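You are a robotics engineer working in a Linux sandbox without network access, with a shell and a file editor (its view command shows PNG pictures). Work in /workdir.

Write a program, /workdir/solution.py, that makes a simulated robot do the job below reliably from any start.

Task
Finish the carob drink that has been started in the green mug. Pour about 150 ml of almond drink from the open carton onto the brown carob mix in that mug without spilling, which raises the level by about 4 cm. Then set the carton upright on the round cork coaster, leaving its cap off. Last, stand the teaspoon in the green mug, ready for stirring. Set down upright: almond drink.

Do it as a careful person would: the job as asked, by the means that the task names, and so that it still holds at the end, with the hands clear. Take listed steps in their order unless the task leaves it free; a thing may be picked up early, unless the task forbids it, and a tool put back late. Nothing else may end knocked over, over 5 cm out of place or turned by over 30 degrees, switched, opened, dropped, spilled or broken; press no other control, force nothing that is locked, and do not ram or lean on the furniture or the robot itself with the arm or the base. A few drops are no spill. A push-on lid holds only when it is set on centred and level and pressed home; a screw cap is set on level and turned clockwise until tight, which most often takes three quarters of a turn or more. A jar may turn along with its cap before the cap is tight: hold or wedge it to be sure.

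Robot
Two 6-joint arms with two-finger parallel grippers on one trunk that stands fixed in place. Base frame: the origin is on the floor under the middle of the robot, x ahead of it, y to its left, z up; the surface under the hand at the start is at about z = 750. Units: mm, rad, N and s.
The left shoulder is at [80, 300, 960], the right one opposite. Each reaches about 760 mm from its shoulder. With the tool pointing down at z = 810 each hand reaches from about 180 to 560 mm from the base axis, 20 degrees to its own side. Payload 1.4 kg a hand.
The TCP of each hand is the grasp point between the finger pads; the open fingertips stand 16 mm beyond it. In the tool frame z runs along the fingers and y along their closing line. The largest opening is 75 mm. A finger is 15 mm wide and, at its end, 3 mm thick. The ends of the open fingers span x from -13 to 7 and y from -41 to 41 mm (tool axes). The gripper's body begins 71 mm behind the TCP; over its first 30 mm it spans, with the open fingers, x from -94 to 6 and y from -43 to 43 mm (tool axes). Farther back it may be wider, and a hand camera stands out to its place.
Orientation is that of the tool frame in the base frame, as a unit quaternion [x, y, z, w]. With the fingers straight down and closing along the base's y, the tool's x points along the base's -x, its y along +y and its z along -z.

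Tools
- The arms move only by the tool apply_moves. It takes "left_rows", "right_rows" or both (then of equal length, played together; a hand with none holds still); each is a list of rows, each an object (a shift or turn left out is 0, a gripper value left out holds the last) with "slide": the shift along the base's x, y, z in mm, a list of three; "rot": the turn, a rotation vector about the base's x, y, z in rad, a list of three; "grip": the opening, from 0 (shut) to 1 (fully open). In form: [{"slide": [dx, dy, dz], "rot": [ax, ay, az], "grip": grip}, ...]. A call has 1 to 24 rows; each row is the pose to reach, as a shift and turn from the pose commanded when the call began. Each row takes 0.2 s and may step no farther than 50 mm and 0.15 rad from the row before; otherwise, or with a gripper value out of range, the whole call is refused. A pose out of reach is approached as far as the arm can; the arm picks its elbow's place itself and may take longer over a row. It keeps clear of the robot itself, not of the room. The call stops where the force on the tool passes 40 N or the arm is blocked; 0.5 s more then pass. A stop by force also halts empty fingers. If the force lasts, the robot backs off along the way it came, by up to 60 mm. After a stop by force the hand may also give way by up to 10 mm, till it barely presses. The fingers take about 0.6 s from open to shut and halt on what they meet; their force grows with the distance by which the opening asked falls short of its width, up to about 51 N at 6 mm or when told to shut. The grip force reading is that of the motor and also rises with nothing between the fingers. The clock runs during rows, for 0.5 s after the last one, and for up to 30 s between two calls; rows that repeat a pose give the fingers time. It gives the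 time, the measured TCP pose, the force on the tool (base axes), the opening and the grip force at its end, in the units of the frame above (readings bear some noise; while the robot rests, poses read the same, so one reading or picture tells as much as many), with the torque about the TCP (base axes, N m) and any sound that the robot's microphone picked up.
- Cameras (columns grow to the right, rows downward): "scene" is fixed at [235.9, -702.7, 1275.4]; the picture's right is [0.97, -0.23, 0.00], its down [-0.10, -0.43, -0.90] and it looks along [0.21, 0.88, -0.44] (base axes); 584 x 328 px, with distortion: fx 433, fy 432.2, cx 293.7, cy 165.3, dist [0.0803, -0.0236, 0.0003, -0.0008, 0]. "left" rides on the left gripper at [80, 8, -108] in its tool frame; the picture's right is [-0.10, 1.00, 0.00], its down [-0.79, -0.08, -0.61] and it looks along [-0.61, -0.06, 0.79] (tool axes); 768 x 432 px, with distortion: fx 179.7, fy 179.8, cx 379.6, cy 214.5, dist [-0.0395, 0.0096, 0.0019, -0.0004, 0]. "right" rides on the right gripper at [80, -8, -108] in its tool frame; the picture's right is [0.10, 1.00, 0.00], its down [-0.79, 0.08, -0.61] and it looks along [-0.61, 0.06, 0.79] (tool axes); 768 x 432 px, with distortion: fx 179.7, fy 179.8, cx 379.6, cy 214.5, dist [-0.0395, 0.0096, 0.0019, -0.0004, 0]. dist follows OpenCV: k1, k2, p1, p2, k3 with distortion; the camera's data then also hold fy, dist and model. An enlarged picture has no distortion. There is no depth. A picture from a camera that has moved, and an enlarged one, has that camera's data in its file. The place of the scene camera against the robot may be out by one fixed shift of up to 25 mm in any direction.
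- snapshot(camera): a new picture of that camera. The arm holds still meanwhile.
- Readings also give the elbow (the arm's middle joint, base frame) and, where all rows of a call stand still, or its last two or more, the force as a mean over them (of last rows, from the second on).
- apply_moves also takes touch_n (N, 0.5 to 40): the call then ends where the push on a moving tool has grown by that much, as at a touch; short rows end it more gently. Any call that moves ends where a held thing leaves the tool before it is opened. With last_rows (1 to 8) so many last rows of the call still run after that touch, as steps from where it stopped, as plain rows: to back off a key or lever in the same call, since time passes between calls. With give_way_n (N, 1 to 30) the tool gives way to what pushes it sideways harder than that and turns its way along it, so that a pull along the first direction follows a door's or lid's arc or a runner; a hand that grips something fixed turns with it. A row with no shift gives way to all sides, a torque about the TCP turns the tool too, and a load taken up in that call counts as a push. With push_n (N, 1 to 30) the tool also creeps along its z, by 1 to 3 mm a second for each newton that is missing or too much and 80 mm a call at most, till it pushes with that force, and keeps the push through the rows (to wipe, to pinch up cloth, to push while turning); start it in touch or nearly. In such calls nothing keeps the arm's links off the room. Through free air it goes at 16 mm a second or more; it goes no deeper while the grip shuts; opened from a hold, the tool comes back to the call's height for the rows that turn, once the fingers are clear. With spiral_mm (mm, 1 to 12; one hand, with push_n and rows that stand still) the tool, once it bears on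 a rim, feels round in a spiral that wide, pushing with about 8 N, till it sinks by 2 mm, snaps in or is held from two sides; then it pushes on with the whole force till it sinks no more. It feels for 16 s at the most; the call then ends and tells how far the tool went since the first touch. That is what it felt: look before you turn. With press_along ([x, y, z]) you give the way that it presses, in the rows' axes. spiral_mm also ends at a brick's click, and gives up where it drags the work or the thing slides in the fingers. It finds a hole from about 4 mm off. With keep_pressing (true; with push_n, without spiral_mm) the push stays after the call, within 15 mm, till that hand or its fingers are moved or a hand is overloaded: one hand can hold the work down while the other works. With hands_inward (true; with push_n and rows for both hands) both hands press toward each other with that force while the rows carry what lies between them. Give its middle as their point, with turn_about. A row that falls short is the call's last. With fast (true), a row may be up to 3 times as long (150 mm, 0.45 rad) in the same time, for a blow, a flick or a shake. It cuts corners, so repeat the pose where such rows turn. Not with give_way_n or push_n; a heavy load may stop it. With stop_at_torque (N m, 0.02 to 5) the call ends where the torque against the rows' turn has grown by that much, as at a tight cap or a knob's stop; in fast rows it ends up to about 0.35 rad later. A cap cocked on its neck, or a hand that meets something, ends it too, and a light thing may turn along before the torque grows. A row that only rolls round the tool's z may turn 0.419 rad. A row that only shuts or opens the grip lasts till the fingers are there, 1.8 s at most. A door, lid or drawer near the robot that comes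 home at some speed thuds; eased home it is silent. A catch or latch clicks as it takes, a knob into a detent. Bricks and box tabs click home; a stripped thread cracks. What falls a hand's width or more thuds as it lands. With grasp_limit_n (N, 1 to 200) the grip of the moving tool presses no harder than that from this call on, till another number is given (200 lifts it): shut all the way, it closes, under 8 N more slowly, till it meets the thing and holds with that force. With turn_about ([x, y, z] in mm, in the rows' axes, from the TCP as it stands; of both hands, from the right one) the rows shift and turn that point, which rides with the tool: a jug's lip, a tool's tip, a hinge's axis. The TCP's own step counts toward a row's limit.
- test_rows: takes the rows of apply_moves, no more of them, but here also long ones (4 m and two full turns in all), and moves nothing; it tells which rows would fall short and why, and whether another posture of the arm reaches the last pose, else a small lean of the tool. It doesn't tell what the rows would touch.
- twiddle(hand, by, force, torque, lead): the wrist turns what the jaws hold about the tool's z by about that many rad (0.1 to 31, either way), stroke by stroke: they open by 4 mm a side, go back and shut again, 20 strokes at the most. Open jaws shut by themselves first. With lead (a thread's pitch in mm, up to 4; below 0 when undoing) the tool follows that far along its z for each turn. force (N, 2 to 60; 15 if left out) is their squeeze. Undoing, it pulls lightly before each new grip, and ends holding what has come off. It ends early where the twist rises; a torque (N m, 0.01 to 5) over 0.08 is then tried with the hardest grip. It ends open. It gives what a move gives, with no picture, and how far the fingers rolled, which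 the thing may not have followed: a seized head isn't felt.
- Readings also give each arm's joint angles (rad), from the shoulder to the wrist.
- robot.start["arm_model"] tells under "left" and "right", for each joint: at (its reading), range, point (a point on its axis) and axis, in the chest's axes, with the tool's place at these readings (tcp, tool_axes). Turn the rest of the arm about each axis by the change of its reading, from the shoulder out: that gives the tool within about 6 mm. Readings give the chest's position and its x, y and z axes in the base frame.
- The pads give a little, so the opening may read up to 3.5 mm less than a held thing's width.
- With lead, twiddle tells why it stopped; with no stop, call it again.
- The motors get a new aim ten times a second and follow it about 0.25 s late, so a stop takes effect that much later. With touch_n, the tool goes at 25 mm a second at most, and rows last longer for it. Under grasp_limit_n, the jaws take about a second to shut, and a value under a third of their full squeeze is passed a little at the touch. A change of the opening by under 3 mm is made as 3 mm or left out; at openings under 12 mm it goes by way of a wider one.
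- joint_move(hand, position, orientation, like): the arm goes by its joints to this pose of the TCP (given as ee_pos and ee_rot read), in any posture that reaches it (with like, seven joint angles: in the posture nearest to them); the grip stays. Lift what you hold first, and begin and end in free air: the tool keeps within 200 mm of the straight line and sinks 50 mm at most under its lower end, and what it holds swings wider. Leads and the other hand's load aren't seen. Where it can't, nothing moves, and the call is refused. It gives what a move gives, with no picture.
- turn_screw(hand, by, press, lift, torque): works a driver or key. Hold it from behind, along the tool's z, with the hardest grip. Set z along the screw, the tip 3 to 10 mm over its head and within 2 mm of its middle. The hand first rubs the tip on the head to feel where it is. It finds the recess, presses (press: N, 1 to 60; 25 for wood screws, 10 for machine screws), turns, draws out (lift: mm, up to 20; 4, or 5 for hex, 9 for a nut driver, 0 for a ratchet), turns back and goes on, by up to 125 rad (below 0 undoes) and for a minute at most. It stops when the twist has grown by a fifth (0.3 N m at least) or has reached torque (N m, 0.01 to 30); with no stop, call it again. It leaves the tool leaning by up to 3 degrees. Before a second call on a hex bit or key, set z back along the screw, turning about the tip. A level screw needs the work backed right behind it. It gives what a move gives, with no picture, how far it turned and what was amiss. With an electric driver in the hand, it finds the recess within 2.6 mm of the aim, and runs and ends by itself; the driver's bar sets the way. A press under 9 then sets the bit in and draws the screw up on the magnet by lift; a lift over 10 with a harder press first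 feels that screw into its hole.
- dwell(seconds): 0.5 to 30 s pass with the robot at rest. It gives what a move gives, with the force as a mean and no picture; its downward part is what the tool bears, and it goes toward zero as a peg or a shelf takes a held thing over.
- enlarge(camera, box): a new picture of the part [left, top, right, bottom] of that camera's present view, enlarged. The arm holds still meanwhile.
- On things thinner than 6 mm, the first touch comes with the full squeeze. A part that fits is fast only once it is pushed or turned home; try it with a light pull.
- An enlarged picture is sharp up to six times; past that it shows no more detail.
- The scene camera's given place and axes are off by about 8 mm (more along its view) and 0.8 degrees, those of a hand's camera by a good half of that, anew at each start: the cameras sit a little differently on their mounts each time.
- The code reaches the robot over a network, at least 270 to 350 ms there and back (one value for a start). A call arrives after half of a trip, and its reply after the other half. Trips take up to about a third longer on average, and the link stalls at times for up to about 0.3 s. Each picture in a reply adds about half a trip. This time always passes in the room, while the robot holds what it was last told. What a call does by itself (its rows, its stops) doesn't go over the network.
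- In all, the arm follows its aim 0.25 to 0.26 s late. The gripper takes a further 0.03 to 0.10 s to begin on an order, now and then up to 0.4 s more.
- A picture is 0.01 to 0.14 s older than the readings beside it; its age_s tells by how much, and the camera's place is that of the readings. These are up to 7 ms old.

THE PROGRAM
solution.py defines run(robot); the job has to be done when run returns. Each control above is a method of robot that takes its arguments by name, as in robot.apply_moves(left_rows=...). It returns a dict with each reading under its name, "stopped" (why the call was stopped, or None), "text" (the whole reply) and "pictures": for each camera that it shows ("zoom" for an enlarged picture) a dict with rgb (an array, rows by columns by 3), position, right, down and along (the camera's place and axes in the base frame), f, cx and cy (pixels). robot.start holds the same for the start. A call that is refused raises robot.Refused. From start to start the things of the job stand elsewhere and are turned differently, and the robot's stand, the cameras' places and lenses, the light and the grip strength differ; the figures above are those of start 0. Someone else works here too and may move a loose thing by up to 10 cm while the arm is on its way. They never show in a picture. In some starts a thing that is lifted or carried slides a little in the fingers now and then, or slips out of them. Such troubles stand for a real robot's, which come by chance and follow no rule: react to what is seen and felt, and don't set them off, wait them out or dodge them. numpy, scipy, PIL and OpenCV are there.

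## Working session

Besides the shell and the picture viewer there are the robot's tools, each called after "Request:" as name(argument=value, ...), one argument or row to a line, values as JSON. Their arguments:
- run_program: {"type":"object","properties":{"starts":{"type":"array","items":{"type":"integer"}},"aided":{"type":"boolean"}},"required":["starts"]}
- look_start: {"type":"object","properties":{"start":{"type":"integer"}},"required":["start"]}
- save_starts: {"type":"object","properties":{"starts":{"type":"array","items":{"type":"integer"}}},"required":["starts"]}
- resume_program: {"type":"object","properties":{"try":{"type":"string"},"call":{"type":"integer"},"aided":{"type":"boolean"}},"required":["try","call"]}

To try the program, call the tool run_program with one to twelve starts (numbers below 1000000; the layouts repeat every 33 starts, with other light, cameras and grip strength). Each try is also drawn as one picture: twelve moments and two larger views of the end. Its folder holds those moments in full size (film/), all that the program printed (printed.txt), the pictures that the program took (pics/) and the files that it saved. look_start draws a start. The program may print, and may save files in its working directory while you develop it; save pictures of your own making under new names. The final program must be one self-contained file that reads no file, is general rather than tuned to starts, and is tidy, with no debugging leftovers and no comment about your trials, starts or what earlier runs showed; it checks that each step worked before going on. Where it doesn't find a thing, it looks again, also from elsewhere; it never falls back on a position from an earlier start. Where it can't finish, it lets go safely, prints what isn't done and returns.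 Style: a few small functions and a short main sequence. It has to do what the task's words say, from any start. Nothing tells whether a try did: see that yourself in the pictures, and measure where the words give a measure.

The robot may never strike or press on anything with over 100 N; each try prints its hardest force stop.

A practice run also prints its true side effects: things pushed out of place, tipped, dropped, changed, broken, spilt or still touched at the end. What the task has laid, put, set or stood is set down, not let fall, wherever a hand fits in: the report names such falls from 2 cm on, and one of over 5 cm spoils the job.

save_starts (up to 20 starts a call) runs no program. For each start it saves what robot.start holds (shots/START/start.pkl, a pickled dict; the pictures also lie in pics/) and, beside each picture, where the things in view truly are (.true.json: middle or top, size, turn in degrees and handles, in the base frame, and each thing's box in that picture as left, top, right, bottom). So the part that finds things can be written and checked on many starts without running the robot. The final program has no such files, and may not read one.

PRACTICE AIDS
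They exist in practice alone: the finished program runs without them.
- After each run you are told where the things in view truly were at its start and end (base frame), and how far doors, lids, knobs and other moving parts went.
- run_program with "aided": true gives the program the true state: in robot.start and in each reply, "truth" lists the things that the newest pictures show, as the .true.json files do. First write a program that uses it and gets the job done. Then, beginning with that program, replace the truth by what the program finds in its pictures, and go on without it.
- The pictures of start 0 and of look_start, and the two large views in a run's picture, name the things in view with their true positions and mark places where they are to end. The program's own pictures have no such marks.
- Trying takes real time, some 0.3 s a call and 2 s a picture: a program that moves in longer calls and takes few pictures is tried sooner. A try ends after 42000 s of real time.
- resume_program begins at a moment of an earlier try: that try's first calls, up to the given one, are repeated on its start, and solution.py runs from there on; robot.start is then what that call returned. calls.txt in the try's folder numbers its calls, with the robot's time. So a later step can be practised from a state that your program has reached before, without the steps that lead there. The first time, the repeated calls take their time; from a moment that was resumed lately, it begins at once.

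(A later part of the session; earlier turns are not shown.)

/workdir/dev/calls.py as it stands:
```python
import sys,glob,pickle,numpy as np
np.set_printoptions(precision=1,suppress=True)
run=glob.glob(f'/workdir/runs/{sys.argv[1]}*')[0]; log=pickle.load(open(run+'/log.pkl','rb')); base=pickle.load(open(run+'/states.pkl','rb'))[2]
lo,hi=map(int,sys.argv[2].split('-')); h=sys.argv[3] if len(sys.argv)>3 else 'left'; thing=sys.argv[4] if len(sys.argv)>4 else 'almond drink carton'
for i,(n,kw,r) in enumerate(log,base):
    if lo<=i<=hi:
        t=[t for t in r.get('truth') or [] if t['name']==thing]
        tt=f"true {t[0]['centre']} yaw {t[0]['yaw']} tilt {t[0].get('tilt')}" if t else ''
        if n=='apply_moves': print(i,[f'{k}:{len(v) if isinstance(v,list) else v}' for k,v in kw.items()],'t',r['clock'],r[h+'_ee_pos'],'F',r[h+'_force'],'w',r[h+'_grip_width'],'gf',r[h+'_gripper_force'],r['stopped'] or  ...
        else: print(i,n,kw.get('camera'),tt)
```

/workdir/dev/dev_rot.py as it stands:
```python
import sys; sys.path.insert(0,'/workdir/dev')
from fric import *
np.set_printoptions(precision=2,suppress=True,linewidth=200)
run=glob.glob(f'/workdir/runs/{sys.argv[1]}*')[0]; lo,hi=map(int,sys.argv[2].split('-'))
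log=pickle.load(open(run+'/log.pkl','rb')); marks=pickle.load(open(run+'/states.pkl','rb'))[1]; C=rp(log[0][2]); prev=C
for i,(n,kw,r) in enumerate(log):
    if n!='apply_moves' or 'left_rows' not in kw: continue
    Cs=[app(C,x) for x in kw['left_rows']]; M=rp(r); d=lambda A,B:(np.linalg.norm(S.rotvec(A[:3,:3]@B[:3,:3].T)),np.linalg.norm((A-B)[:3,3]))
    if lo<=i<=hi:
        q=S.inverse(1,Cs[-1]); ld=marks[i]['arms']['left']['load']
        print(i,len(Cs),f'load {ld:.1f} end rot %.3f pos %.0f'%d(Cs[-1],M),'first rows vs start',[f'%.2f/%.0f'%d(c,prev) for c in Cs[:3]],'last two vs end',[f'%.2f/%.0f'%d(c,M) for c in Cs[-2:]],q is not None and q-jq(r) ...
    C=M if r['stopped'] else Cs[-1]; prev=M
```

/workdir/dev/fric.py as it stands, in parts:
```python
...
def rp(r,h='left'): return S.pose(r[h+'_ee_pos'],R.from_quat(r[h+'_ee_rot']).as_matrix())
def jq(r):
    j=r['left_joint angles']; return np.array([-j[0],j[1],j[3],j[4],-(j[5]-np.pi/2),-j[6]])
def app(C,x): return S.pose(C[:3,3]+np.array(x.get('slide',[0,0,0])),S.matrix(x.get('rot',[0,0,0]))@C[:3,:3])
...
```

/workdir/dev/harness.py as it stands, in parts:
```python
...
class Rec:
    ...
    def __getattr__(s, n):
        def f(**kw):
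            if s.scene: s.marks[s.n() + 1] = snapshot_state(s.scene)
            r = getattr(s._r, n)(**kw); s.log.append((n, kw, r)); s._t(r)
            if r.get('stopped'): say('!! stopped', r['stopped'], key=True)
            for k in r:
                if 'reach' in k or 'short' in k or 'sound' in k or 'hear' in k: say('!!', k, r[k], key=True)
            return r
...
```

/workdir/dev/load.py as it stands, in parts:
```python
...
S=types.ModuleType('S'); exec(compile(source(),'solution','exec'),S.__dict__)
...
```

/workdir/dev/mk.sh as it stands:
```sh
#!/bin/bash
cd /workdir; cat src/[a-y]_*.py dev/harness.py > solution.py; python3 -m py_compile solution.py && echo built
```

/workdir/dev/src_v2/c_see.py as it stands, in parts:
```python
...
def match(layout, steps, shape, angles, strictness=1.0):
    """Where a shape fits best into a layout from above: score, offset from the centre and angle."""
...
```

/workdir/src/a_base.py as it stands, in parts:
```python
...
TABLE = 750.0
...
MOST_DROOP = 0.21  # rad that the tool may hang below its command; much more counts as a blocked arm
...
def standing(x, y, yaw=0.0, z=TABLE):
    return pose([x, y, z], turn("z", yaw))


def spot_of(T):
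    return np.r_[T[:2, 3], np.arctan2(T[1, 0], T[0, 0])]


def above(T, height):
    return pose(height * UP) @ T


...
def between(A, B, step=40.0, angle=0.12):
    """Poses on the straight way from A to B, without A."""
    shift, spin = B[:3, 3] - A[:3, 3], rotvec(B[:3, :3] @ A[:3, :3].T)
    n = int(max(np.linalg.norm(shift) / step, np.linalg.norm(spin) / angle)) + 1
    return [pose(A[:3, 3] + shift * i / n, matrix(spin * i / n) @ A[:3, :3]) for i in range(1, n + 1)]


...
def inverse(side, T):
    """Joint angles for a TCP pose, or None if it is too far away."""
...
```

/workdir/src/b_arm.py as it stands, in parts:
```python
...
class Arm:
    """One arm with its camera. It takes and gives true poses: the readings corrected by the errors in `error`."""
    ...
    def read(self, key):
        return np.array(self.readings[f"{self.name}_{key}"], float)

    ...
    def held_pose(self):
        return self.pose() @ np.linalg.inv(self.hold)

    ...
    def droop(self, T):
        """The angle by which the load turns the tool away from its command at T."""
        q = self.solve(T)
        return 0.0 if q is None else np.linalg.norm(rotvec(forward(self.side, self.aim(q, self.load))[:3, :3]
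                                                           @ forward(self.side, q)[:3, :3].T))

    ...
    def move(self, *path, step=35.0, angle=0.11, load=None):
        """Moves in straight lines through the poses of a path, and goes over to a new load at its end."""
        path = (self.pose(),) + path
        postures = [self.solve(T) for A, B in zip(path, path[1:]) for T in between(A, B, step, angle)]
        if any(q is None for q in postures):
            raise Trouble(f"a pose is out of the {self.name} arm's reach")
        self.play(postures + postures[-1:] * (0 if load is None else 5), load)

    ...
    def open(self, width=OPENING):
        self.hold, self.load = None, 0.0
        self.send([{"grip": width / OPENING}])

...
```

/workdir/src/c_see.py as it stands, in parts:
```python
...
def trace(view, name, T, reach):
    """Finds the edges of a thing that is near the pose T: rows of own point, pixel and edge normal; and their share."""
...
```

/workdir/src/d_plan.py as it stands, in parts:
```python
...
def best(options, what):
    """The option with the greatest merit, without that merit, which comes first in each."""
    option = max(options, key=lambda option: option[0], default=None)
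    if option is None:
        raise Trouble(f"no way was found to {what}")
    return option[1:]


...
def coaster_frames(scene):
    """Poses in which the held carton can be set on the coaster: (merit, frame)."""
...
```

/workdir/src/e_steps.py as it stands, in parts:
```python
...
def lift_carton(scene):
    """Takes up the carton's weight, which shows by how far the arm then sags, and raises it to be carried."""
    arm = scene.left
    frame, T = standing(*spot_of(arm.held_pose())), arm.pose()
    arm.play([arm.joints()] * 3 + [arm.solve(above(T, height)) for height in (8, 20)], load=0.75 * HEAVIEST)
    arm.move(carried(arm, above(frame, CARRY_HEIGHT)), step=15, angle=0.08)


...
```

Request:
run_program(
  starts=[57,67,50,62],
  aided=true,
)

```text
start 57: the program ran to its end; ended at 266 s after 157 calls; force stops 0; side effects: none; picture: runs/031_start57/film.png
truly, at the start (base frame, mm): almond drink carton middle [447.0, 139.0, 851.0], turned 59.0 degrees; mug middle [603.0, -38.0, 797.0], turned 3.0 degrees; coaster middle [588.0, 72.0, 753.0], turned -174.0 degrees; teaspoon middle [428.0, -51.0, 757.0], turned 105.0 degrees; lid middle [400.0, 370.0, 755.0], turned -90.0 degrees; kitchen scale tare button middle [522.0, 491.0, 769.0], slid to -0.0 (shut 0.0, open 2.0); lid middle [685.0, 264.0, 849.0], turned -75.0 degrees; carob jar middle [685.0, 264.0, 801.0], turned -75.0 degrees; small dish middle [685.0, -356.0, 763.0], turned -90.0 degrees; napkin middle [611.0, -526.0, 752.0], its own corners [[539.0, -441.0, 751.0], [536.0, -453.0, 752.0], [544.0, -450.0, 753.0], [546.0, -449.0, 755.0]], 27% lying open; kitchen scale middle [605.0, 550.0, 759.0], turned -87.0 degrees; small dish middle [725.0, 29.0, 763.0], turned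 -90.0 degrees
truly, at the end (base frame, mm): almond drink carton middle [584.0, 69.0, 857.0], turned -23.0 degrees; mug middle [603.0, -38.0, 797.0], turned 4.0 degrees; coaster middle [588.0, 72.0, 753.0], turned -174.0 degrees; teaspoon middle [593.0, -19.0, 821.0], turned -116.0 degrees; lid middle [400.0, 370.0, 755.0], turned -90.0 degrees
truly, parts that move: kitchen scale tare button slides from 0 (shut) to 2 (open) mm: -0 at the start, -0 to -0 on the way, -0 at the end; syrup bottle flip lid turns from 0 (shut) to 150 (open) degrees: -0 at the start, -0 to -0 on the way, -0 at the end
[56] read_level True 23.3 goal 63.3
[80] read_level True 37.9 goal 63.3
[83] read_level True 39.0 goal 63.3
[111] read_level True 64.5 goal 63.3
Done: the drink is poured, the carton is on the coaster and the spoon stands in the mug.

start 67: the program ran to its end; ended at 372 s after 210 calls; force stops 0; side effects: none; picture: runs/031_start67/film.png
truly, at the start (base frame, mm): almond drink carton middle [458.0, 281.0, 851.0], turned 74.0 degrees; mug middle [454.0, -22.0, 797.0], turned -81.0 degrees; coaster middle [587.0, 56.0, 753.0], turned 23.0 degrees; teaspoon middle [406.0, -255.0, 757.0], turned -28.0 degrees; lid middle [450.0, 370.0, 755.0], turned -90.0 degrees; kitchen scale tare button middle [572.0, 491.0, 769.0], slid to -0.0 (shut 0.0, open 2.0); small dish middle [735.0, -341.0, 763.0], turned -90.0 degrees; napkin middle [661.0, -526.0, 752.0], its own corners [[589.0, -441.0, 751.0], [586.0, -453.0, 752.0], [594.0, -450.0, 753.0], [596.0, -449.0, 755.0]], 27% lying open; lid middle [735.0, 279.0, 849.0], turned -75.0 degrees; carob jar middle [735.0, 279.0, 801.0], turned -75.0 degrees; kitchen scale middle [655.0, 550.0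, 759.0], turned -87.0 degrees
truly, at the end (base frame, mm): almond drink carton middle [589.0, 55.0, 857.0], turned -24.0 degrees; mug middle [454.0, -22.0, 797.0], turned -81.0 degrees; coaster middle [587.0, 56.0, 753.0], turned 22.0 degrees; teaspoon middle [465.0, 11.0, 820.0], turned -142.0 degrees; lid middle [450.0, 370.0, 755.0], turned -90.0 degrees
truly, parts that move: kitchen scale tare button slides from 0 (shut) to 2 (open) mm: -0 at the start, -0 to -0 on the way, -0 at the end; syrup bottle flip lid turns from 0 (shut) to 150 (open) degrees: -0 at the start, -0 to -0 on the way, -0 at the end
[43] read_level True 22.7 goal 62.7
[68] read_level True 34.0 goal 62.7
[71] read_level True 35.0 goal 62.7
[99] read_level True 58.9 goal 62.7
[104] !! stopped stopped in row 7 (left hand): the arm was blocked; the commanded pose is now the measured one
set_carton_on_coaster: the left arm was stopped: stopped in row 7 (left hand): the arm was blocked; the commanded pose is now the measured one
[123] !! left hand out of reach, approached as far as the arm can row 16 (row 16: joint 4 at its end (1 is at the shoulder); short by 4.0 mm and 0.052 rad)
Done: the drink is poured, the carton is on the coaster and the spoon stands in the mug.

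start 50: the program ran to its end; ended at 335 s after 212 calls; force stops 0; side effects: none; picture: runs/031_start50/film.png
truly, at the start (base frame, mm): almond drink carton middle [399.0, 154.0, 851.0], turned -27.0 degrees; mug middle [490.0, -10.0, 797.0], turned -117.0 degrees; coaster middle [431.0, 290.0, 753.0], turned 41.0 degrees; teaspoon middle [618.0, -223.0, 757.0], turned -45.0 degrees; lid middle [538.0, 361.0, 849.0], turned -30.0 degrees; lid middle [339.0, 226.0, 755.0], turned -45.0 degrees; kitchen scale tare button middle [340.0, 398.0, 769.0], slid to -0.0 (shut 0.0, open 2.0); carob jar middle [538.0, 361.0, 801.0], turned -30.0 degrees; kitchen scale middle [357.0, 499.0, 759.0], turned -42.0 degrees; small dish middle [732.0, 223.0, 763.0], turned -45.0 degrees; lid middle [581.0, 623.0, 859.0], turned -37.0 degrees; almonds jar middle [581.0, 623.0, 806.0], turned -37.0 degrees; syrup bottle flip lid middle [817.0, 421.0, 921.0], turned to -0.0 degrees (shut 0.0, open 150.0); syrup bottle middle [817.0, 421.0, 833.0], turned -51.0 degrees
truly, at the end (base frame, mm): almond drink carton middle [429.0, 290.0, 857.0], turned -1.0 degrees; mug middle [490.0, -10.0, 797.0], turned -117.0 degrees; coaster middle [431.0, 290.0, 753.0], turned 41.0 degrees; teaspoon middle [514.0, 21.0, 820.0], turned -147.0 degrees; lid middle [538.0, 361.0, 849.0], turned -30.0 degrees; kitchen scale tare button middle [340.0, 398.0, 769.0], slid to -0.0 (shut 0.0, open 2.0); kitchen scale middle [357.0, 499.0, 759.0], turned -42.0 degrees; carob jar middle [538.0, 361.0, 801.0], turned -30.0 degrees; lid middle [581.0, 623.0, 859.0], turned -37.0 degrees; lid middle [339.0, 226.0, 755.0], turned -45.0 degrees
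truly, parts that move: kitchen scale tare button slides from 0 (shut) to 2 (open) mm: -0 at the start, -0 to -0 on the way, -0 at the end; syrup bottle flip lid turns from 0 (shut) to 150 (open) degrees: -0 at the start, -0 to -0 on the way, -0 at the end
[43] read_level True 21.9 goal 61.9
[76] read_level True 52.7 goal 61.9
[79] read_level True 50.2 goal 61.9
[124] read_level True 66.3 goal 61.9
Done: the drink is poured, the carton is on the coaster and the spoon stands in the mug.

start 62: the program ran to its end; ended at 409 s after 230 calls; force stops 0; side effects: none; picture: runs/031_start62/film.png
truly, at the start (base frame, mm): almond drink carton middle [346.0, 130.0, 851.0], turned 60.0 degrees; mug middle [425.0, -61.0, 797.0], turned -126.0 degrees; coaster middle [436.0, 228.0, 753.0], turned -45.0 degrees; teaspoon middle [495.0, -199.0, 757.0], turned 33.0 degrees; lid middle [462.0, 356.0, 849.0], turned -30.0 degrees; carob jar middle [462.0, 356.0, 801.0], turned -30.0 degrees; lid middle [269.0, 226.0, 755.0], turned -45.0 degrees; kitchen scale tare button middle [270.0, 398.0, 769.0], slid to -0.0 (shut 0.0, open 2.0); kitchen scale middle [286.0, 499.0, 759.0], turned -42.0 degrees; small dish middle [655.0, 217.0, 763.0], turned -45.0 degrees; lid middle [504.0, 617.0, 859.0], turned -37.0 degrees; almonds jar middle [504.0, 617.0, 806.0], turned -37.0 degrees; syrup bottle flip lid middle [741.0, 416.0, 921.0], turned to -0.0 degrees (shut 0.0, open 150.0); syrup bottle middle [741.0, 416.0, 833.0], turned -51.0 degrees; lid middle [819.0, 345.0, 844.0], turned -35.0 degrees; painted mug middle [807.0, 173.0, 801.0], turned -45.0 degrees
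truly, at the end (base frame, mm): almond drink carton middle [434.0, 225.0, 857.0], turned -20.0 degrees; mug middle [425.0, -61.0, 797.0], turned -126.0 degrees; coaster middle [436.0, 228.0, 753.0], turned -45.0 degrees; teaspoon middle [447.0, -31.0, 819.0], turned -138.0 degrees; lid middle [462.0, 356.0, 849.0], turned -30.0 degrees; carob jar middle [462.0, 356.0, 801.0], turned -30.0 degrees; lid middle [504.0, 617.0, 859.0], turned -37.0 degrees; kitchen scale tare button middle [270.0, 398.0, 769.0], slid to -0.0 (shut 0.0, open 2.0); kitchen scale middle [286.0, 499.0, 759.0], turned -42.0 degrees
truly, parts that move: kitchen scale tare button slides from 0 (shut) to 2 (open) mm: -0 at the start, -0 to -0 on the way, -0 at the end; syrup bottle flip lid turns from 0 (shut) to 150 (open) degrees: -0 at the start, -0 to -0 on the way, -0 at the end
[56] read_level True 22.8 goal 62.8
[90] read_level True 61.3 goal 62.8
Done: the drink is poured, the carton is on the coaster and the spoon stands in the mug.
```

```bash
cd /workdir/dev; cat > tr.py <<'E'
import sys,re,glob
run=glob.glob(f'/workdir/runs/{sys.argv[1]}*')[0]; lo,hi=map(int,sys.argv[2].split('-')) if len(sys.argv)>2 else (0,9999)
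out=[];w=None;pour=[]
for l in open(run+'/trace.txt'):
    m=re.match(r'\[(\d+)\] (\S+)(.*)',l.rstrip())
    if not m or not lo<=int(m[1])<=hi: continue
    if m[2]=='stream_width': w=m[3].strip(); continue
    if m[2]=='drink_level' and w is not None:
        t=re.search(r'tilt (\S+)',m[3]); pour.append(f'{float(t[1]):.0f}:{m[3].split()[0]}'+(f'/w{w}' if w!='0.0' else '')); w=None; continue
    if pour: print('   pour',' '.join(pour)); pour=[]
    if m[2] in('slid_hold','spoon') and 'False' not in l and '-v' not in sys.argv or m[2]=='drink_level' and 'None' not in l: continue
    print(l.rstrip()[:150])
E
python3 tr.py 031_start67 28-135; python3 calls.py 031_start67 103-112 | cut -c1-220; python3 tr.py 031_start50 28-140; for s in 57 62; do python3 tr.py 031_start$s | grep "  pour"; done
```

```text
[30] sight left carton [460. 282.] err [2. 1.] -0deg
[38] grasp_carton True pitch 30 hold-grip [-0.  0. -1.] w 58.8
[40] lift_carton tilt 1.3 load 10.2 w 58.5 | true-est own [-4. -2. -2.] tilt 3 droop 0.12
[41] get_ready_to_pour heading -35
[42] check_carton tilt 1.4 load 10.2 w 58.5 | true-est own [-4. -2. -3.] tilt 3
[43] read_level True 22.7 goal 62.7
[45] carry off [-10.   9.  15.] tilt 11.3 load 9.3 w 58.5 | true-est own [ 1. -2. -2.] tilt 12
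[46] check_carton tilt 11.3 load 9.3 w 58.5 | true-est own [ 0. -1. -3.] tilt 12
[49] check_carton tilt 45.6 load 10.0 w 58.5 | true-est own [ 3. -4. -1.] tilt 46
   pour 50:23.0 55:22.6 59:22.5 64:22.4 68:23.5 73:22.5 78:26.0 82:None/w4.625 82:None/w4.5
[68] read_level True 34.0 goal 62.7
[69] get_ready_to_pour heading -40
[70] check_carton tilt 5.4 load 8.8 w 58.5 | true-est own [ 1. -1. -3.] tilt 6
[71] read_level True 35.0 goal 62.7
[72] carry off [-0.  3. -1.] tilt 0.4 load 9.0 w 58.5 | true-est own [ 2. -2. -4.] tilt 2
[73] check_carton tilt 0.4 load 9.0 w 58.5 | true-est own [ 2. -2. -4.] tilt 2
[76] check_carton tilt 45.4 load 8.8 w 58.5 | true-est own [ 3. -3. -1.] tilt 46
   pour 50:35.3 55:34.9 60:35.5 64:36.1 68:35.6 73:36.4 77:36.4 82:40.0/w3.25 83:46.2/w3.0 85:53.5/w3.25 85:56.6/w3.5
[99] read_level True 58.9 goal 62.7
[99] > set_carton_on_coaster t=
[101] sight right coaster [584.  54.] err [-3. -2.]
[103] check_carton tilt 0.8 load 8.2 w 58.5 | true-est own [ 2. -1. -4.] tilt 2
[104] !! stopped stopped in row 7 (left hand): the arm was blocked; the commanded pose is now the measured one
[104] carry raised the left arm was stopped: stopped in row 7 (left hand): the arm was blocked; the commanded pose is now the measured one
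[104] set_carton_on_coaster raised the left arm was stopped: stopped in row 7 (left hand): the arm was blocked; the commanded pose is now the measured
[104] > let_go t=171.2
[106] lift_carton tilt 0.5 load 7.5 w 58.2 | true-est own [ 1.  1. -7.] tilt 2 droop 0.18
[107] carry off [1. 3. 6.] tilt 1.1 load 5.5 w 58.2 | true-est own [ -5.  -3. -10.] tilt 3
[110] set_down [461. 282.] aim [457. 284.]
[114] > set_carton_on_coaster t=196.3
[114] > take_carton t=196.3
[117] sight left carton [466. 267.] err [1. 0.] -1deg
[120] grasp_carton False pitch 30
[122] sight left carton [467. 269.] err [2. 2.] -1deg
[123] !! left hand out of reach, approached as far as the arm can row 16 (row 16: joint 4 at its end (1 is at the shoulder); short by 4.0 mm and 0.052
[130] grasp_carton True pitch 30 hold-grip [ 0.  0. -0.] w 58.8
[132] lift_carton tilt 1.0 load 8.8 w 58.5 | true-est own [-4. -2. -2.] tilt 2 droop 0.11
[134] sight right coaster [585.  55.] err [-2. -1.]
103 enlarge left true [515.0, 137.0, 885.0] yaw -40.0 tilt 2
104 ['left_rows:7'] t 171.2 [551.4, 60.7, 920.4] F [0.4, -1.0, -1.1] w 58.2 gf 23.0 stopped in row 7 (left hand): the arm was blocked; the commanded pose is now the measured one true [567.0, 63.0, 861.0] yaw -24.0 tilt 7
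105 ['left_rows:6'] t 173.2 [558.9, 58.6, 945.3] F [4.8, -2.3, -3.5] w 58.2 gf 22.9  true [576.0, 59.0, 884.0] yaw -24.0 tilt 5
106 ['left_rows:3'] t 174.7 [537.3, 66.5, 937.7] F [0.0, 0.2, -6.1] w 58.2 gf 22.5  true [557.0, 67.0, 877.0] yaw -24.0 tilt 2
107 ['left_rows:23'] t 180.2 [447.5, 258.2, 930.8] F [-1.8, 1.3, -5.4] w 58.2 gf 22.8  true [459.0, 280.0, 882.0] yaw 73.0 tilt 3
108 ['left_rows:12'] t 183.5 [450.9, 255.6, 900.9] F [-1.2, 1.0, 3.1] w 58.2 gf 22.5  true [461.0, 278.0, 854.0] yaw 74.0 tilt 4
109 ['left_rows:1'] t 185.2 [451.4, 255.0, 901.3] F [0.8, -0.9, 0.3] w 75.0 gf 0.0  true [463.0, 267.0, 851.0] yaw 74.0 tilt 0
110 ['left_rows:5'] t 187.0 [448.2, 258.2, 980.6] F [1.3, -1.9, -0.7] w 75.0 gf 0.1  true [465.0, 267.0, 851.0] yaw 74.0 tilt 0
111 ['left_rows:14'] t 190.7 [335.7, 416.4, 1172.7] F [0.4, 0.0, -1.9] w 75.0 gf 0.0  true [465.0, 267.0, 851.0] yaw 74.0 tilt 0
112 ['right_rows:1'] t 191.9 [335.7, 416.5, 1172.8] F [0.6, -0.4, -0.8] w 75.0 gf 0.0  true [465.0, 267.0, 851.0] yaw 74.0 tilt 0
[30] sight left carton [401. 154.] err [ 2. -0.] -1deg
[38] grasp_carton True pitch 18 hold-grip [-1. -0. -2.] w 58.4
[40] lift_carton tilt 0.5 load 7.9 w 58.4 | true-est own [-1. -2. -3.] tilt 0 droop 0.19
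[41] get_ready_to_pour heading -30
[42] check_carton tilt 0.2 load 7.9 w 58.4 | true-est own [-0. -2. -2.] tilt 0
[43] read_level True 21.9 goal 61.9
[44] carry off [ 1. -0.  0.] tilt 0.2 load 7.8 w 58.2 | true-est own [-2.  1. -3.] tilt 0
[45] check_carton tilt 0.2 load 7.8 w 58.2 | true-est own [-2.  1. -3.] tilt 0
[48] check_carton tilt 45.3 load 7.3 w 58.4 | true-est own [-0. -4. -1.] tilt 45
   pour 50:22.8 55:21.6 60:22.8 64:24.0 69:24.0 73:22.5 77:22.8 83:22.7 86:34.0/w2.75 88:41.0/w3.5 88:None/w3.5 88:42.4/w3.75 88:None/w3.75 88:None/w3.0 90:None/w3.25
[76] read_level True 52.7 goal 61.9
[77] get_ready_to_pour heading -35
[78] check_carton tilt 5.6 load 6.4 w 58.2 | true-est own [-2.  0. -2.] tilt 5
[79] read_level True 50.2 goal 61.9
[80] carry off [-2. -1. -0.] tilt 0.3 load 6.4 w 58.2 | true-est own [-2.  1. -0.] tilt 1
[81] check_carton tilt 0.3 load 6.4 w 58.2 | true-est own [-2.  1. -1.] tilt 1
[84] check_carton tilt 45.6 load 6.0 w 58.4 | true-est own [ 2. -4. -0.] tilt 45
   pour 49:53.4 51:53.3 53:53.2 56:53.5 58:53.8 60:53.0 63:53.7 65:52.8 68:53.7 70:53.4 72:53.5 75:53.0 77:53.5 79:53.2 82:53.3 84:53.5 86:54.9 88:56.9 91:62.2/w3.0
[124] read_level True 66.3 goal 61.9
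[124] > set_carton_on_coaster t=
[126] sight right coaster [431. 292.] err [0. 2.]
[128] check_carton tilt 1.2 load 5.7 w 58.2 | true-est own [-3.  1. -2.] tilt 0
[129] carry off [-3.  2. -3.] tilt 0.7 load 6.2 w 58.2 | true-est own [-3. -3. -1.] tilt 2
[130] check_carton tilt 0.8 load 6.2 w 58.2 | true-est own [-3. -3. -1.] tilt 2
[131] coaster_shows True 0.72
[134] set_down [431. 293.] aim [431. 292.]
[138] sight left carton [436. 290.] err [7. 0.] -1deg
[138] coaster_shows True 0.62
[138] > stand_spoon t=
[139] > take_spoon t=202.9
   pour 51:23.0 55:23.5 60:23.2 64:23.2 68:23.3 74:23.4 77:29.0 82:None/w4.75 82:None/w4.75
   pour 50:39.1 55:39.1 60:39.1 64:39.8 68:39.7 73:39.7 77:39.8 81:42.2 85:50.8/w4.25 85:53.0/w4.0 85:57.0/w3.0 85:60.7/w4.0
   pour 50:22.9 55:23.3 60:23.9 64:24.1 68:25.5 73:25.6 78:24.2 82:29.2/w4.125 82:30.8/w3.75 82:34.1/w3.75 82:37.0/w3.0 83:42.3/w3.75 83:44.6/w3.25 85:51.9/w3.25 85:55.0/w3.0 85:57.2/w3.25 85:59.7/w3.25
```

View /workdir/runs/031_start50/film.png

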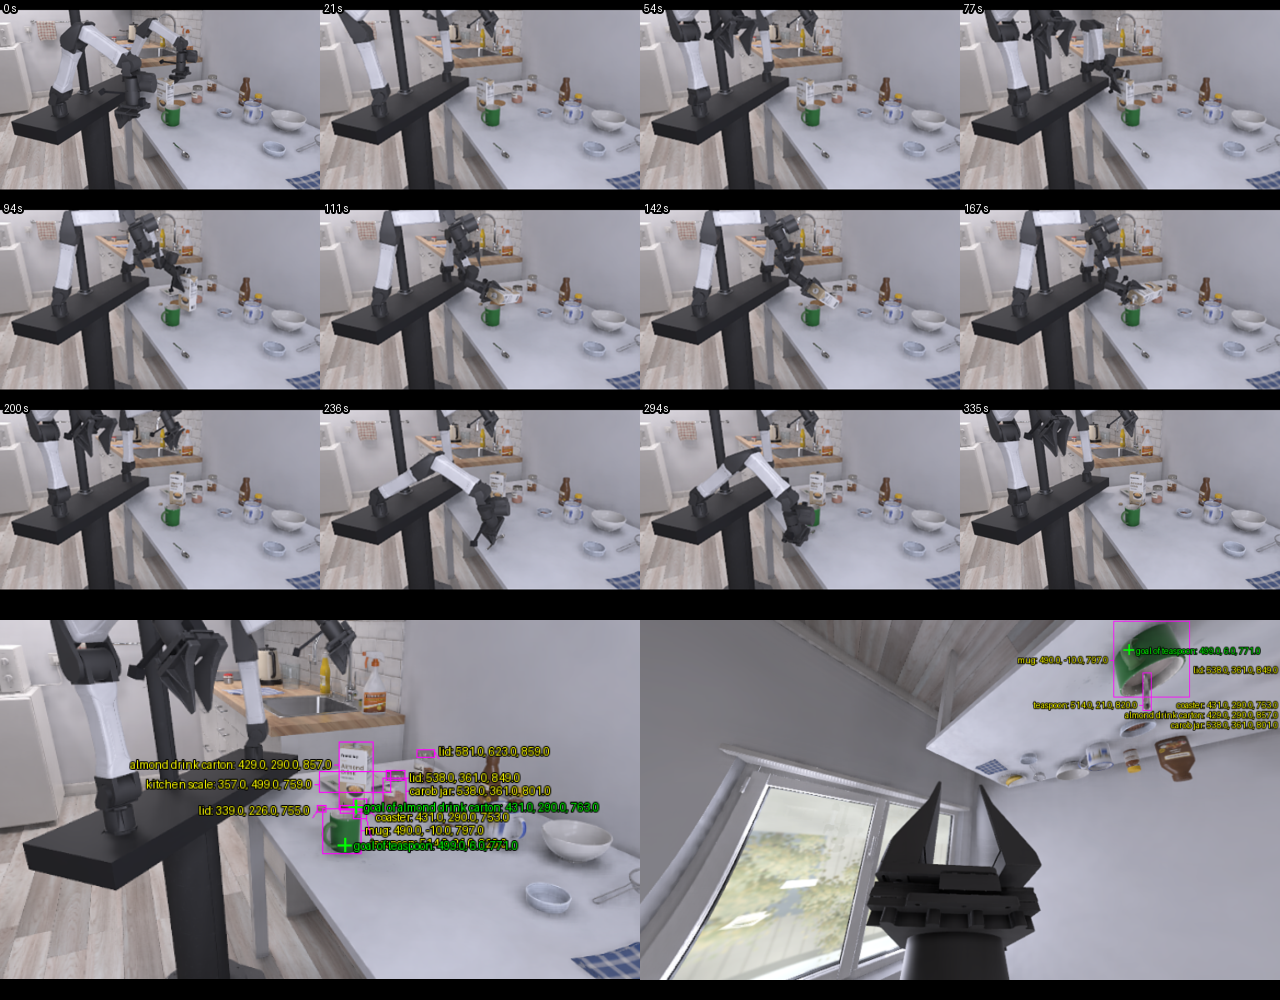

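```bash
cd /workdir/dev; python3 dev_rot.py 031_start67 38-104 | cut -c1-200 | grep -v "^[5-6][0-9] \|^[7-9][0-9] 2 "; cat > t.py <<'E'
from fric import *
np.set_printoptions(precision=3,suppress=True,linewidth=200)
log=pickle.load(open('/workdir/runs/031_start67/log.pkl','rb')); C=rp(log[0][2])
for i,(n,kw,r) in enumerate(log):
    if n!='apply_moves' or 'left_rows' not in kw: continue
    Cs=[app(C,x) for x in kw['left_rows']]
    if i==104:
        print('start',jq(last),rp(last)[:3,3],'cmd',S.inverse(1,C))
        for c in Cs: print(S.inverse(1,c),c[:3,3])
        print('end',jq(r),rp(r)[:3,3],r['clock'],last['clock']); print(r['text'][-400:]); break
    C=Cs[-1]; last=r
E
python3 t.py; sed -n 103,106p ../runs/031_start67/calls.txt
```

```text
39 6 load 7.9 end rot 0.090 pos 31 first rows vs start ['0.02/3', '0.03/7', '0.05/11'] last two vs end ['0.11/44', '0.09/31'] [ 0.   -0.04 -0.02  0.02 -0.08  0.  ] 
40 3 load 11.5 end rot 0.094 pos 28 first rows vs start ['0.13/62', '0.14/76', '0.10/57'] last two vs end ['0.12/46', '0.09/28'] [ 0.   -0.03 -0.02  0.02 -0.09  0.01] 
44 24 load 10.2 end rot 0.170 pos 51 first rows vs start ['0.18/47', '0.22/49', '0.25/46'] last two vs end ['0.22/73', '0.17/51'] [ 0.01 -0.03 -0.03 -0.11  0.01  0.01] 
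45 2 load 10.2 end rot 0.178 pos 55 first rows vs start ['0.26/64', '0.21/52'] last two vs end ['0.23/67', '0.18/55'] [ 0.01 -0.03 -0.03 -0.12  0.01  0.01] 
48 13 load 9.3 end rot 0.153 pos 45 first rows vs start ['0.27/67', '0.37/80', '0.47/80'] last two vs end ['0.16/50', '0.15/45'] [-0.   -0.03 -0.03 -0.1  -0.06  0.04] 
72 3 load 8.8 end rot 0.188 pos 55 first rows vs start ['0.28/59', '0.34/54', '0.28/43'] last two vs end ['0.24/67', '0.19/55'] [ 0.   -0.02 -0.03 -0.13  0.03  0.  ] 
75 12 load 9.0 end rot 0.141 pos 41 first rows vs start ['0.29/96', '0.32/101', '0.36/104'] last two vs end ['0.18/57', '0.14/41'] [-0.   -0.02 -0.02 -0.1  -0.06  0.04] 
98 18 load 9.3 end rot 0.165 pos 50 first rows vs start ['0.17/37', '0.27/39', '0.37/46'] last two vs end ['0.21/70', '0.17/50'] [-0.   -0.03 -0.03 -0.11  0.02 -0.  ] 
104 7 load 8.2 end rot 0.283 pos 90 first rows vs start ['0.26/92', '0.27/105', '0.26/111'] last two vs end ['0.32/110', '0.28/90'] [-0.   -0.04 -0.04 -0.2  -0.01 -0.  ] BLOCKED
start [-0.23   0.161  2.197 -0.291  0.388  0.283] [498.5 144.2 941.7] cmd [-0.23   0.136  2.17  -0.406  0.403  0.28 ]
[-0.277  0.175  2.083 -0.471  0.322  0.223] [ 541.971  117.66  1018.593]
[-0.321  0.219  2.026 -0.472  0.243  0.17 ] [ 552.405  101.512 1021.511]
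[-0.362  0.267  1.96  -0.421  0.167  0.12 ] [ 559.268   86.908 1014.372]
[-0.399  0.316  1.89  -0.407  0.094  0.074] [ 569.79    71.455 1017.125]
[-0.434  0.367  1.812 -0.385  0.023  0.03 ] [ 580.221   56.193 1019.518]
[-0.466  0.421  1.727 -0.354 -0.046 -0.013] [ 590.646   41.299 1021.584]
[-0.466  0.422  1.767 -0.354 -0.045 -0.013] [ 583.965   44.46  1002.788]
end [-0.464  0.466  1.808 -0.159 -0.038 -0.01 ] [551.4  60.7 920.4] 171.2 161.0
ght_gripper_force: 0.0
right_joint angles: [0.621, 0.225, 0.0, 1.21, 1.073, 1.566, 0.068]
right_elbow: [124.1, -253.9, 1217.0]
left joints allow a turn about the tool's z of: [2.094, -2.094]
chest position: [-0.1, -0.1, 960.0]
chest axes: [[1.0, 0.0, 0.0], [0.0, 1.0, 0.0], [0.0, 0.0, 1.0]]
stops so far: 1
stopped in row 7 (left hand): the arm was blocked; the commanded pose is now the measured one
103 167.9 s enlarge
104 171.2 s apply_moves
105 173.2 s apply_moves
106 174.7 s apply_moves
```

```bash
cd /workdir/runs; for r in 028 029; do sed -n '/^def run/,$p' ${r}_start57/solution.py | cut -c1-330; cut -c1-130 ${r}_start57/printed.txt | head -45; done; ls | sed -n 18,40p | tr '\n' ' '
```

```text
def run(robot):
    x=X(robot,'027_start57',90); base=S.above(x.C,60); qb=S.inverse(1,base)
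    def go(Ts,tag,**kw):
        M0=rp(x.r); C0=x.C
        r=robot.apply_moves(left_rows=[{'slide':(T-x.C)[:3,3].tolist(),'rot':S.rotvec(T[:3,:3]@x.C[:3,:3].T).tolist()} for T in Ts],**kw); x.C=Ts[-1]; x.r=r; M=rp(r)
        d=lambda A,B:'%.3f/%.1f'%(np.linalg.norm(S.rotvec(A[:3,:3]@B[:3,:3].T)),np.linalg.norm((A-B)[:3,3]))
        if r['stopped']: print(tag,'BLOCK',d(x.C,M0)); x.C=M0; return False
        print(tag,d(x.C,M),'moved',d(M,M0)); return True
    def restore():
        top=S.forward(1,qb+[0,-0.02,-0.015,-0.035,0,0])
        return go(S.between(x.C,top,25,0.08)+[top,base],'restore')
    if not restore(): return
    for tag,Ts in [('z-2',[-2]),('z0',[0]),('z-4',[-4]),('z0',[0]),('z-8',[-8]),('z0',[0]),('w',[4,4,0]),('w',[4,4,-6]),('z0',[0]),('w',[10,8,-7]),('z0',[0]),('z+5',[5]),('z0',[0])]*2:
        if not go([S.above(base,h) for h in Ts],tag) and not restore(): return
66.9 0.209 [ 0.005 -0.032 -0.031 -0.144  0.018 -0.002] [619.2, 117.3, 909.6] [0.9, -0.5, -5.3] 
restore 0.215/72.2 moved 0.006/53.7
z-2 0.220/73.0 moved 0.006/2.9
z0 0.221/75.0 moved 0.002/0.1
z-4 0.225/73.3 moved 0.004/2.3
z0 0.225/76.8 moved 0.000/0.4
z-8 0.221/69.9 moved 0.004/1.1
z0 0.230/79.5 moved 0.010/2.0
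w BLOCK 0.230/79.5
restore BLOCK 0.437/143.5
def run(robot):
    x=X(robot,'027_start57',90); base=S.above(x.C,75); qb=S.inverse(1,base)
    def go(Ts,**kw):
        M0=rp(x.r); C0=x.C; t0=x.r['clock']; extra=kw.pop('extra',{})
        rows=[{'slide':(T-x.C)[:3,3].tolist(),'rot':S.rotvec(T[:3,:3]@x.C[:3,:3].T).tolist(),**extra} for T in Ts]
        if kw.pop('both',0): kw['right_rows']=[{} for r in rows]
        r=robot.apply_moves(left_rows=rows,**kw); x.C=Ts[-1]; x.r=r; M=rp(r)
        if r['stopped']: x.C=S.forward(1,jq(r)+[0,-0.03,-0.025,-0.135,0,0]); return 'B' if 'blocked' in r['stopped'] else 'X'+r['stopped'][:60]
        return '%.0f'%(100*np.linalg.norm(S.rotvec(x.C[:3,:3]@M[:3,:3].T)))
    for kw in [{},{'fast':True},{'stop_at_torque':5},{'touch_n':40},{'give_way_n':30},{'extra':{'grip':0}},{'both':1},{'turn_about':[0,0,0]}]:
        o=[]; t=x.r['clock']
        try:
            for k in range(10):
                o.append(go(S.between(x.C,S.above(base,3*(k%2)),25,0.08),**kw))
                if x.r['left_ee_pos'][2]<890 or x.r['left_grip_width']<40: print('low',o); return
        except robot.Refused as e: o.append(str(e)[:80])
        print(kw,' '.join(o),x.r['left_ee_pos'],round(x.r['clock']-t))
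66.9 0.209 [ 0.005 -0.032 -0.031 -0.144  0.018 -0.002] [619.2, 117.5, 909.6] [-0.4, 0.1, -5.1] 
{} 24 B B B 25 B 26 B B 26 [620.0, 119.2, 961.9] 18
{'fast': True} B 26 B B 26 B 27 26 B 25 [621.0, 118.3, 963.7] 16
{'stop_at_torque': 5} B 26 B B B 26 B 25 B 25 [621.2, 118.4, 964.8] 17
{'touch_n': 40} B B B B B B B B B 26 [621.2, 117.1, 962.7] 48
{'give_way_n': 30} B B B B B 27 B B 26 B [597.2, 125.1, 906.7] 19
{'extra': {'grip': 0}} 26 B B 26 B B 26 B B B [598.3, 126.4, 907.6] 19
{'both': 1} 27 B 25 B B 27 B B B B [597.0, 125.3, 906.3] 18
{'turn_about': [0, 0, 0]} B 26 B B B 25 B 25 B 25 [621.1, 117.7, 963.6] 18
016_start67 017_start57 018_start57 019_start67 020_start67 021_start67 022_start67 023_start67 024_start67 025_start67 026_start67 027_start4 027_start57 027_start59 027_start67 028_start57 029_start57 030_start57 031_start50 031_start57 031_start62 031_start67 
```

```bash
cd /workdir/dev; cat > resume.txt <<'E'
031_start67 103
globals().update(scene=scene); exec(open('/workdir/dev/x5.py').read(), globals())
E
cat > x5.py <<'E'
arm = scene.left
A = standing(*spot_of(arm.held_pose()), z=TABLE + 45)
frame, = best(coaster_frames(scene), ""); B = above(frame, 40)
plain = Arm.rows; MOST_DROOP = 1
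def trip(F):
    try: arm.move(*(X @ arm.hold for X in between(arm.held_pose(), F, 20, 0.08))); return f'{arm.load:.1f}'
    except Trouble as e:
        if arm.hold is None: raise
        for _ in range(3):
            try: lift_carton(scene); break
            except Trouble: pass
        return 'B'
for extra in (0, 2, 1, 0, 2):
    def rows(self, way, loads, extra=extra):
        r = plain(self, way, loads); return r + r[-1:] * extra
    Arm.rows = rows; o = []
    for k in range(5): o.append(trip(B)); o.append(trip(A))
    print(extra, ' '.join(o), f'droop {arm.droop(B @ arm.hold):.2f}')
E
sed -i "s/if r.get('stopped'): say('!! stopped', r\['stopped'\], key=True)/if r.get('stopped'): say('!! stopped', r['stopped'][:75], key=s.base == 0)/" harness.py; sh mk.sh
```

```text
built
```

Request:
resume_program(
  try="031_start67",
  call=103,
  aided=true,
)

```text
start 67: the program ran to its end; ended at 296 s after 52 calls; force stops 0; side effects: coaster was pushed out of place; almond carton is still touched; picture: runs/032_start67/film.png
truly, at the start (base frame, mm): almond drink carton middle [458.0, 281.0, 851.0], turned 74.0 degrees; mug middle [454.0, -22.0, 797.0], turned -81.0 degrees; coaster middle [587.0, 56.0, 753.0], turned 23.0 degrees; teaspoon middle [406.0, -255.0, 757.0], turned -28.0 degrees; lid middle [450.0, 370.0, 755.0], turned -90.0 degrees; kitchen scale tare button middle [572.0, 491.0, 769.0], slid to -0.0 (shut 0.0, open 2.0); small dish middle [735.0, -341.0, 763.0], turned -90.0 degrees; napkin middle [661.0, -526.0, 752.0], its own corners [[589.0, -441.0, 751.0], [586.0, -453.0, 752.0], [594.0, -450.0, 753.0], [596.0, -449.0, 755.0]], 27% lying open; lid middle [735.0, 279.0, 849.0], turned -75.0 degrees; carob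 jar middle [735.0, 279.0, 801.0], turned -75.0 degrees; kitchen scale middle [655.0, 550.0, 759.0], turned -87.0 degrees
truly, at the end (base frame, mm): almond drink carton middle [529.0, 118.0, 852.0], turned -40.0 degrees; mug middle [454.0, -22.0, 797.0], turned -81.0 degrees; coaster middle [652.0, -7.0, 753.0], turned 23.0 degrees; teaspoon middle [406.0, -255.0, 757.0], turned -28.0 degrees; lid middle [735.0, 279.0, 849.0], turned -75.0 degrees; lid middle [450.0, 370.0, 755.0], turned -90.0 degrees; carob jar middle [735.0, 279.0, 801.0], turned -75.0 degrees; small dish middle [775.0, 44.0, 763.0], turned -90.0 degrees; painted mug middle [850.0, -94.0, 801.0], turned -90.0 degrees
truly, parts that move: kitchen scale tare button slides from 0 (shut) to 2 (open) mm: -0 at the start, -0 to -0 on the way, -0 at the end; syrup bottle flip lid turns from 0 (shut) to 150 (open) degrees: -0 at the start, -0 to -0 on the way, -0 at the end
0 7.6 8.8 7.8 8.8 7.7 8.7 7.8 8.9 B 6.5 droop 0.16
2 6.0 6.9 5.7 7.0 6.0 6.7 5.8 6.9 5.9 6.5 droop 0.16
1 5.9 6.4 5.8 6.5 5.6 6.3 5.9 6.5 5.6 6.1 droop 0.15
0 5.7 6.1 5.6 6.0 5.2 5.2 5.3 4.9 4.7 4.5 droop 0.11
2 4.3 4.3 4.3 3.5 2.8 2.2 1.5 0.7 0.1 0.1 droop 0.00
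```

```bash
cd /workdir/dev; ls ../runs | tail -3; python3 calls.py 032_start67 104-160 | awk '{print}' | cut -c1-210 | sed 's/stopped in row.*measured one/BLOCKED/' | sed -n '1,14p;20,22p;30,32p;38,48p'
```

```text
031_start62
031_start67
032_start67
104 ['left_rows:7'] t 170.4 [566.5, 53.0, 956.5] F [0.3, 0.6, -3.5] w 58.2 gf 22.2  true [588.0, 52.0, 895.0] yaw -24.0 tilt 2
105 ['left_rows:7'] t 172.7 [497.4, 146.8, 941.6] F [-1.2, 0.0, -5.4] w 58.2 gf 22.3  true [512.0, 140.0, 883.0] yaw -39.0 tilt 4
106 ['left_rows:7'] t 175.1 [566.5, 54.8, 958.9] F [-5.8, 1.4, -4.9] w 58.2 gf 22.8  true [588.0, 53.0, 898.0] yaw -24.0 tilt 1
107 ['left_rows:7'] t 177.3 [496.9, 144.8, 942.3] F [2.1, -0.5, -4.6] w 58.2 gf 22.1  true [511.0, 138.0, 878.0] yaw -40.0 tilt 5
108 ['left_rows:7'] t 179.6 [567.5, 55.7, 959.6] F [-5.1, 2.8, -5.5] w 58.2 gf 22.7  true [588.0, 54.0, 893.0] yaw -24.0 tilt 3
109 ['left_rows:7'] t 181.9 [498.5, 145.1, 943.4] F [1.2, -1.1, -4.4] w 58.2 gf 22.5  true [512.0, 138.0, 879.0] yaw -39.0 tilt 5
110 ['left_rows:7'] t 184.2 [565.3, 53.0, 958.1] F [-2.9, 2.5, -4.1] w 58.2 gf 23.1  true [586.0, 53.0, 892.0] yaw -24.0 tilt 3
111 ['left_rows:7'] t 186.4 [497.7, 146.7, 942.4] F [0.5, -0.7, -4.0] w 58.2 gf 22.3  true [512.0, 140.0, 878.0] yaw -39.0 tilt 6
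112 ['left_rows:7'] t 189.2 [553.2, 60.3, 929.9] F [0.2, 0.9, -3.1] w 58.2 gf 22.4 BLOCKED true [567.0, 63.0, 862.0] yaw -24
113 ['left_rows:6'] t 191.4 [563.2, 55.6, 957.3] F [-1.2, 0.6, -6.1] w 58.2 gf 22.8  true [580.0, 57.0, 887.0] yaw -24.0 tilt 7
114 ['left_rows:3'] t 192.8 [538.2, 65.8, 939.1] F [1.6, -0.3, -5.3] w 58.2 gf 22.2  true [556.0, 67.0, 870.0] yaw -24.0 tilt 5
115 ['left_rows:6'] t 194.9 [500.6, 145.0, 952.3] F [0.0, -1.8, -4.6] w 58.2 gf 22.2  true [515.0, 138.0, 885.0] yaw -39.0 tilt 4
116 ['left_rows:9'] t 197.6 [563.8, 54.8, 954.8] F [-1.3, 0.2, -4.0] w 58.2 gf 22.6  true [583.0, 56.0, 886.0] yaw -25.0 tilt 4
117 ['left_rows:9'] t 200.3 [500.2, 146.4, 943.3] F [2.0, -0.9, -5.5] w 58.2 gf 22.7  true [513.0, 139.0, 876.0] yaw -39.0 tilt 5
123 ['left_rows:9'] t 216.4 [498.3, 146.0, 942.2] F [4.2, -1.1, -4.8] w 58.2 gf 22.2  true [510.0, 140.0, 869.0] yaw -39.0 tilt 7
124 ['left_rows:9'] t 219.2 [566.1, 54.0, 959.2] F [3.0, -1.4, -5.1] w 58.2 gf 22.0  true [585.0, 56.0, 878.0] yaw -24.0 tilt 6
125 ['left_rows:9'] t 221.9 [500.3, 145.0, 945.4] F [3.1, -1.8, -4.9] w 58.2 gf 22.1  true [512.0, 139.0, 863.0] yaw -39.0 tilt 7
133 ['left_rows:8'] t 241.7 [500.6, 145.5, 945.0] F [1.2, -0.9, -6.7] w 58.2 gf 22.2  true [512.0, 140.0, 856.0] yaw -39.0 tilt 8
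134 ['left_rows:8'] t 244.2 [564.6, 54.0, 958.1] F [-1.3, 1.0, -5.6] w 58.2 gf 22.1  true [582.0, 57.0, 866.0] yaw -24.0 tilt 7
135 ['left_rows:8'] t 246.7 [501.5, 144.3, 946.2] F [4.0, -1.7, -3.9] w 58.2 gf 22.1  true [513.0, 138.0, 855.0] yaw -39.0 tilt 7
141 ['left_rows:7'] t 260.4 [502.5, 142.6, 948.6] F [0.8, -1.6, -3.9] w 58.2 gf 22.1  true [515.0, 136.0, 855.0] yaw -40.0 tilt 6
142 ['left_rows:7'] t 262.7 [562.4, 59.6, 951.4] F [-5.7, 3.3, -6.0] w 58.2 gf 22.1  true [579.0, 64.0, 855.0] yaw -24.0 tilt 7
143 ['left_rows:7'] t 265.0 [502.8, 140.7, 950.7] F [3.1, -1.6, -3.6] w 58.2 gf 22.1  true [517.0, 132.0, 854.0] yaw -40.0 tilt 4
144 ['left_rows:7'] t 267.2 [563.1, 59.7, 953.7] F [-3.8, 2.2, -3.6] w 58.2 gf 22.2  true [583.0, 64.0, 854.0] yaw -24.0 tilt 5
145 ['left_rows:7'] t 269.5 [503.1, 139.6, 949.6] F [0.5, -1.0, -5.0] w 58.2 gf 21.9  true [519.0, 129.0, 853.0] yaw -40.0 tilt 3
146 ['left_rows:9'] t 272.2 [562.8, 61.4, 953.0] F [-2.5, 2.1, -3.3] w 58.2 gf 21.9  true [584.0, 65.0, 854.0] yaw -23.0 tilt 4
147 ['left_rows:9'] t 274.9 [503.1, 139.1, 948.9] F [5.0, -2.3, -3.6] w 58.2 gf 21.8  true [520.0, 128.0, 852.0] yaw -40.0 tilt 1
148 ['left_rows:9'] t 277.6 [561.5, 60.6, 952.5] F [-2.1, 2.8, -3.2] w 58.2 gf 22.0  true [585.0, 64.0, 853.0] yaw -24.0 tilt 3
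149 ['left_rows:9'] t 280.3 [503.3, 137.0, 953.0] F [3.0, -2.6, -3.6] w 58.2 gf 22.4  true [523.0, 123.0, 852.0] yaw -40.0 tilt 1
150 ['left_rows:8'] t 282.7 [563.7, 61.0, 956.2] F [-4.9, 3.8, -3.0] w 58.2 gf 22.0  true [590.0, 63.0, 853.0] yaw -23.0 tilt 2
151 ['left_rows:9'] t 285.4 [506.0, 137.4, 952.7] F [3.8, -1.5, -3.0] w 58.2 gf 22.4  true [526.0, 124.0, 852.0] yaw -40.0 tilt 1
```

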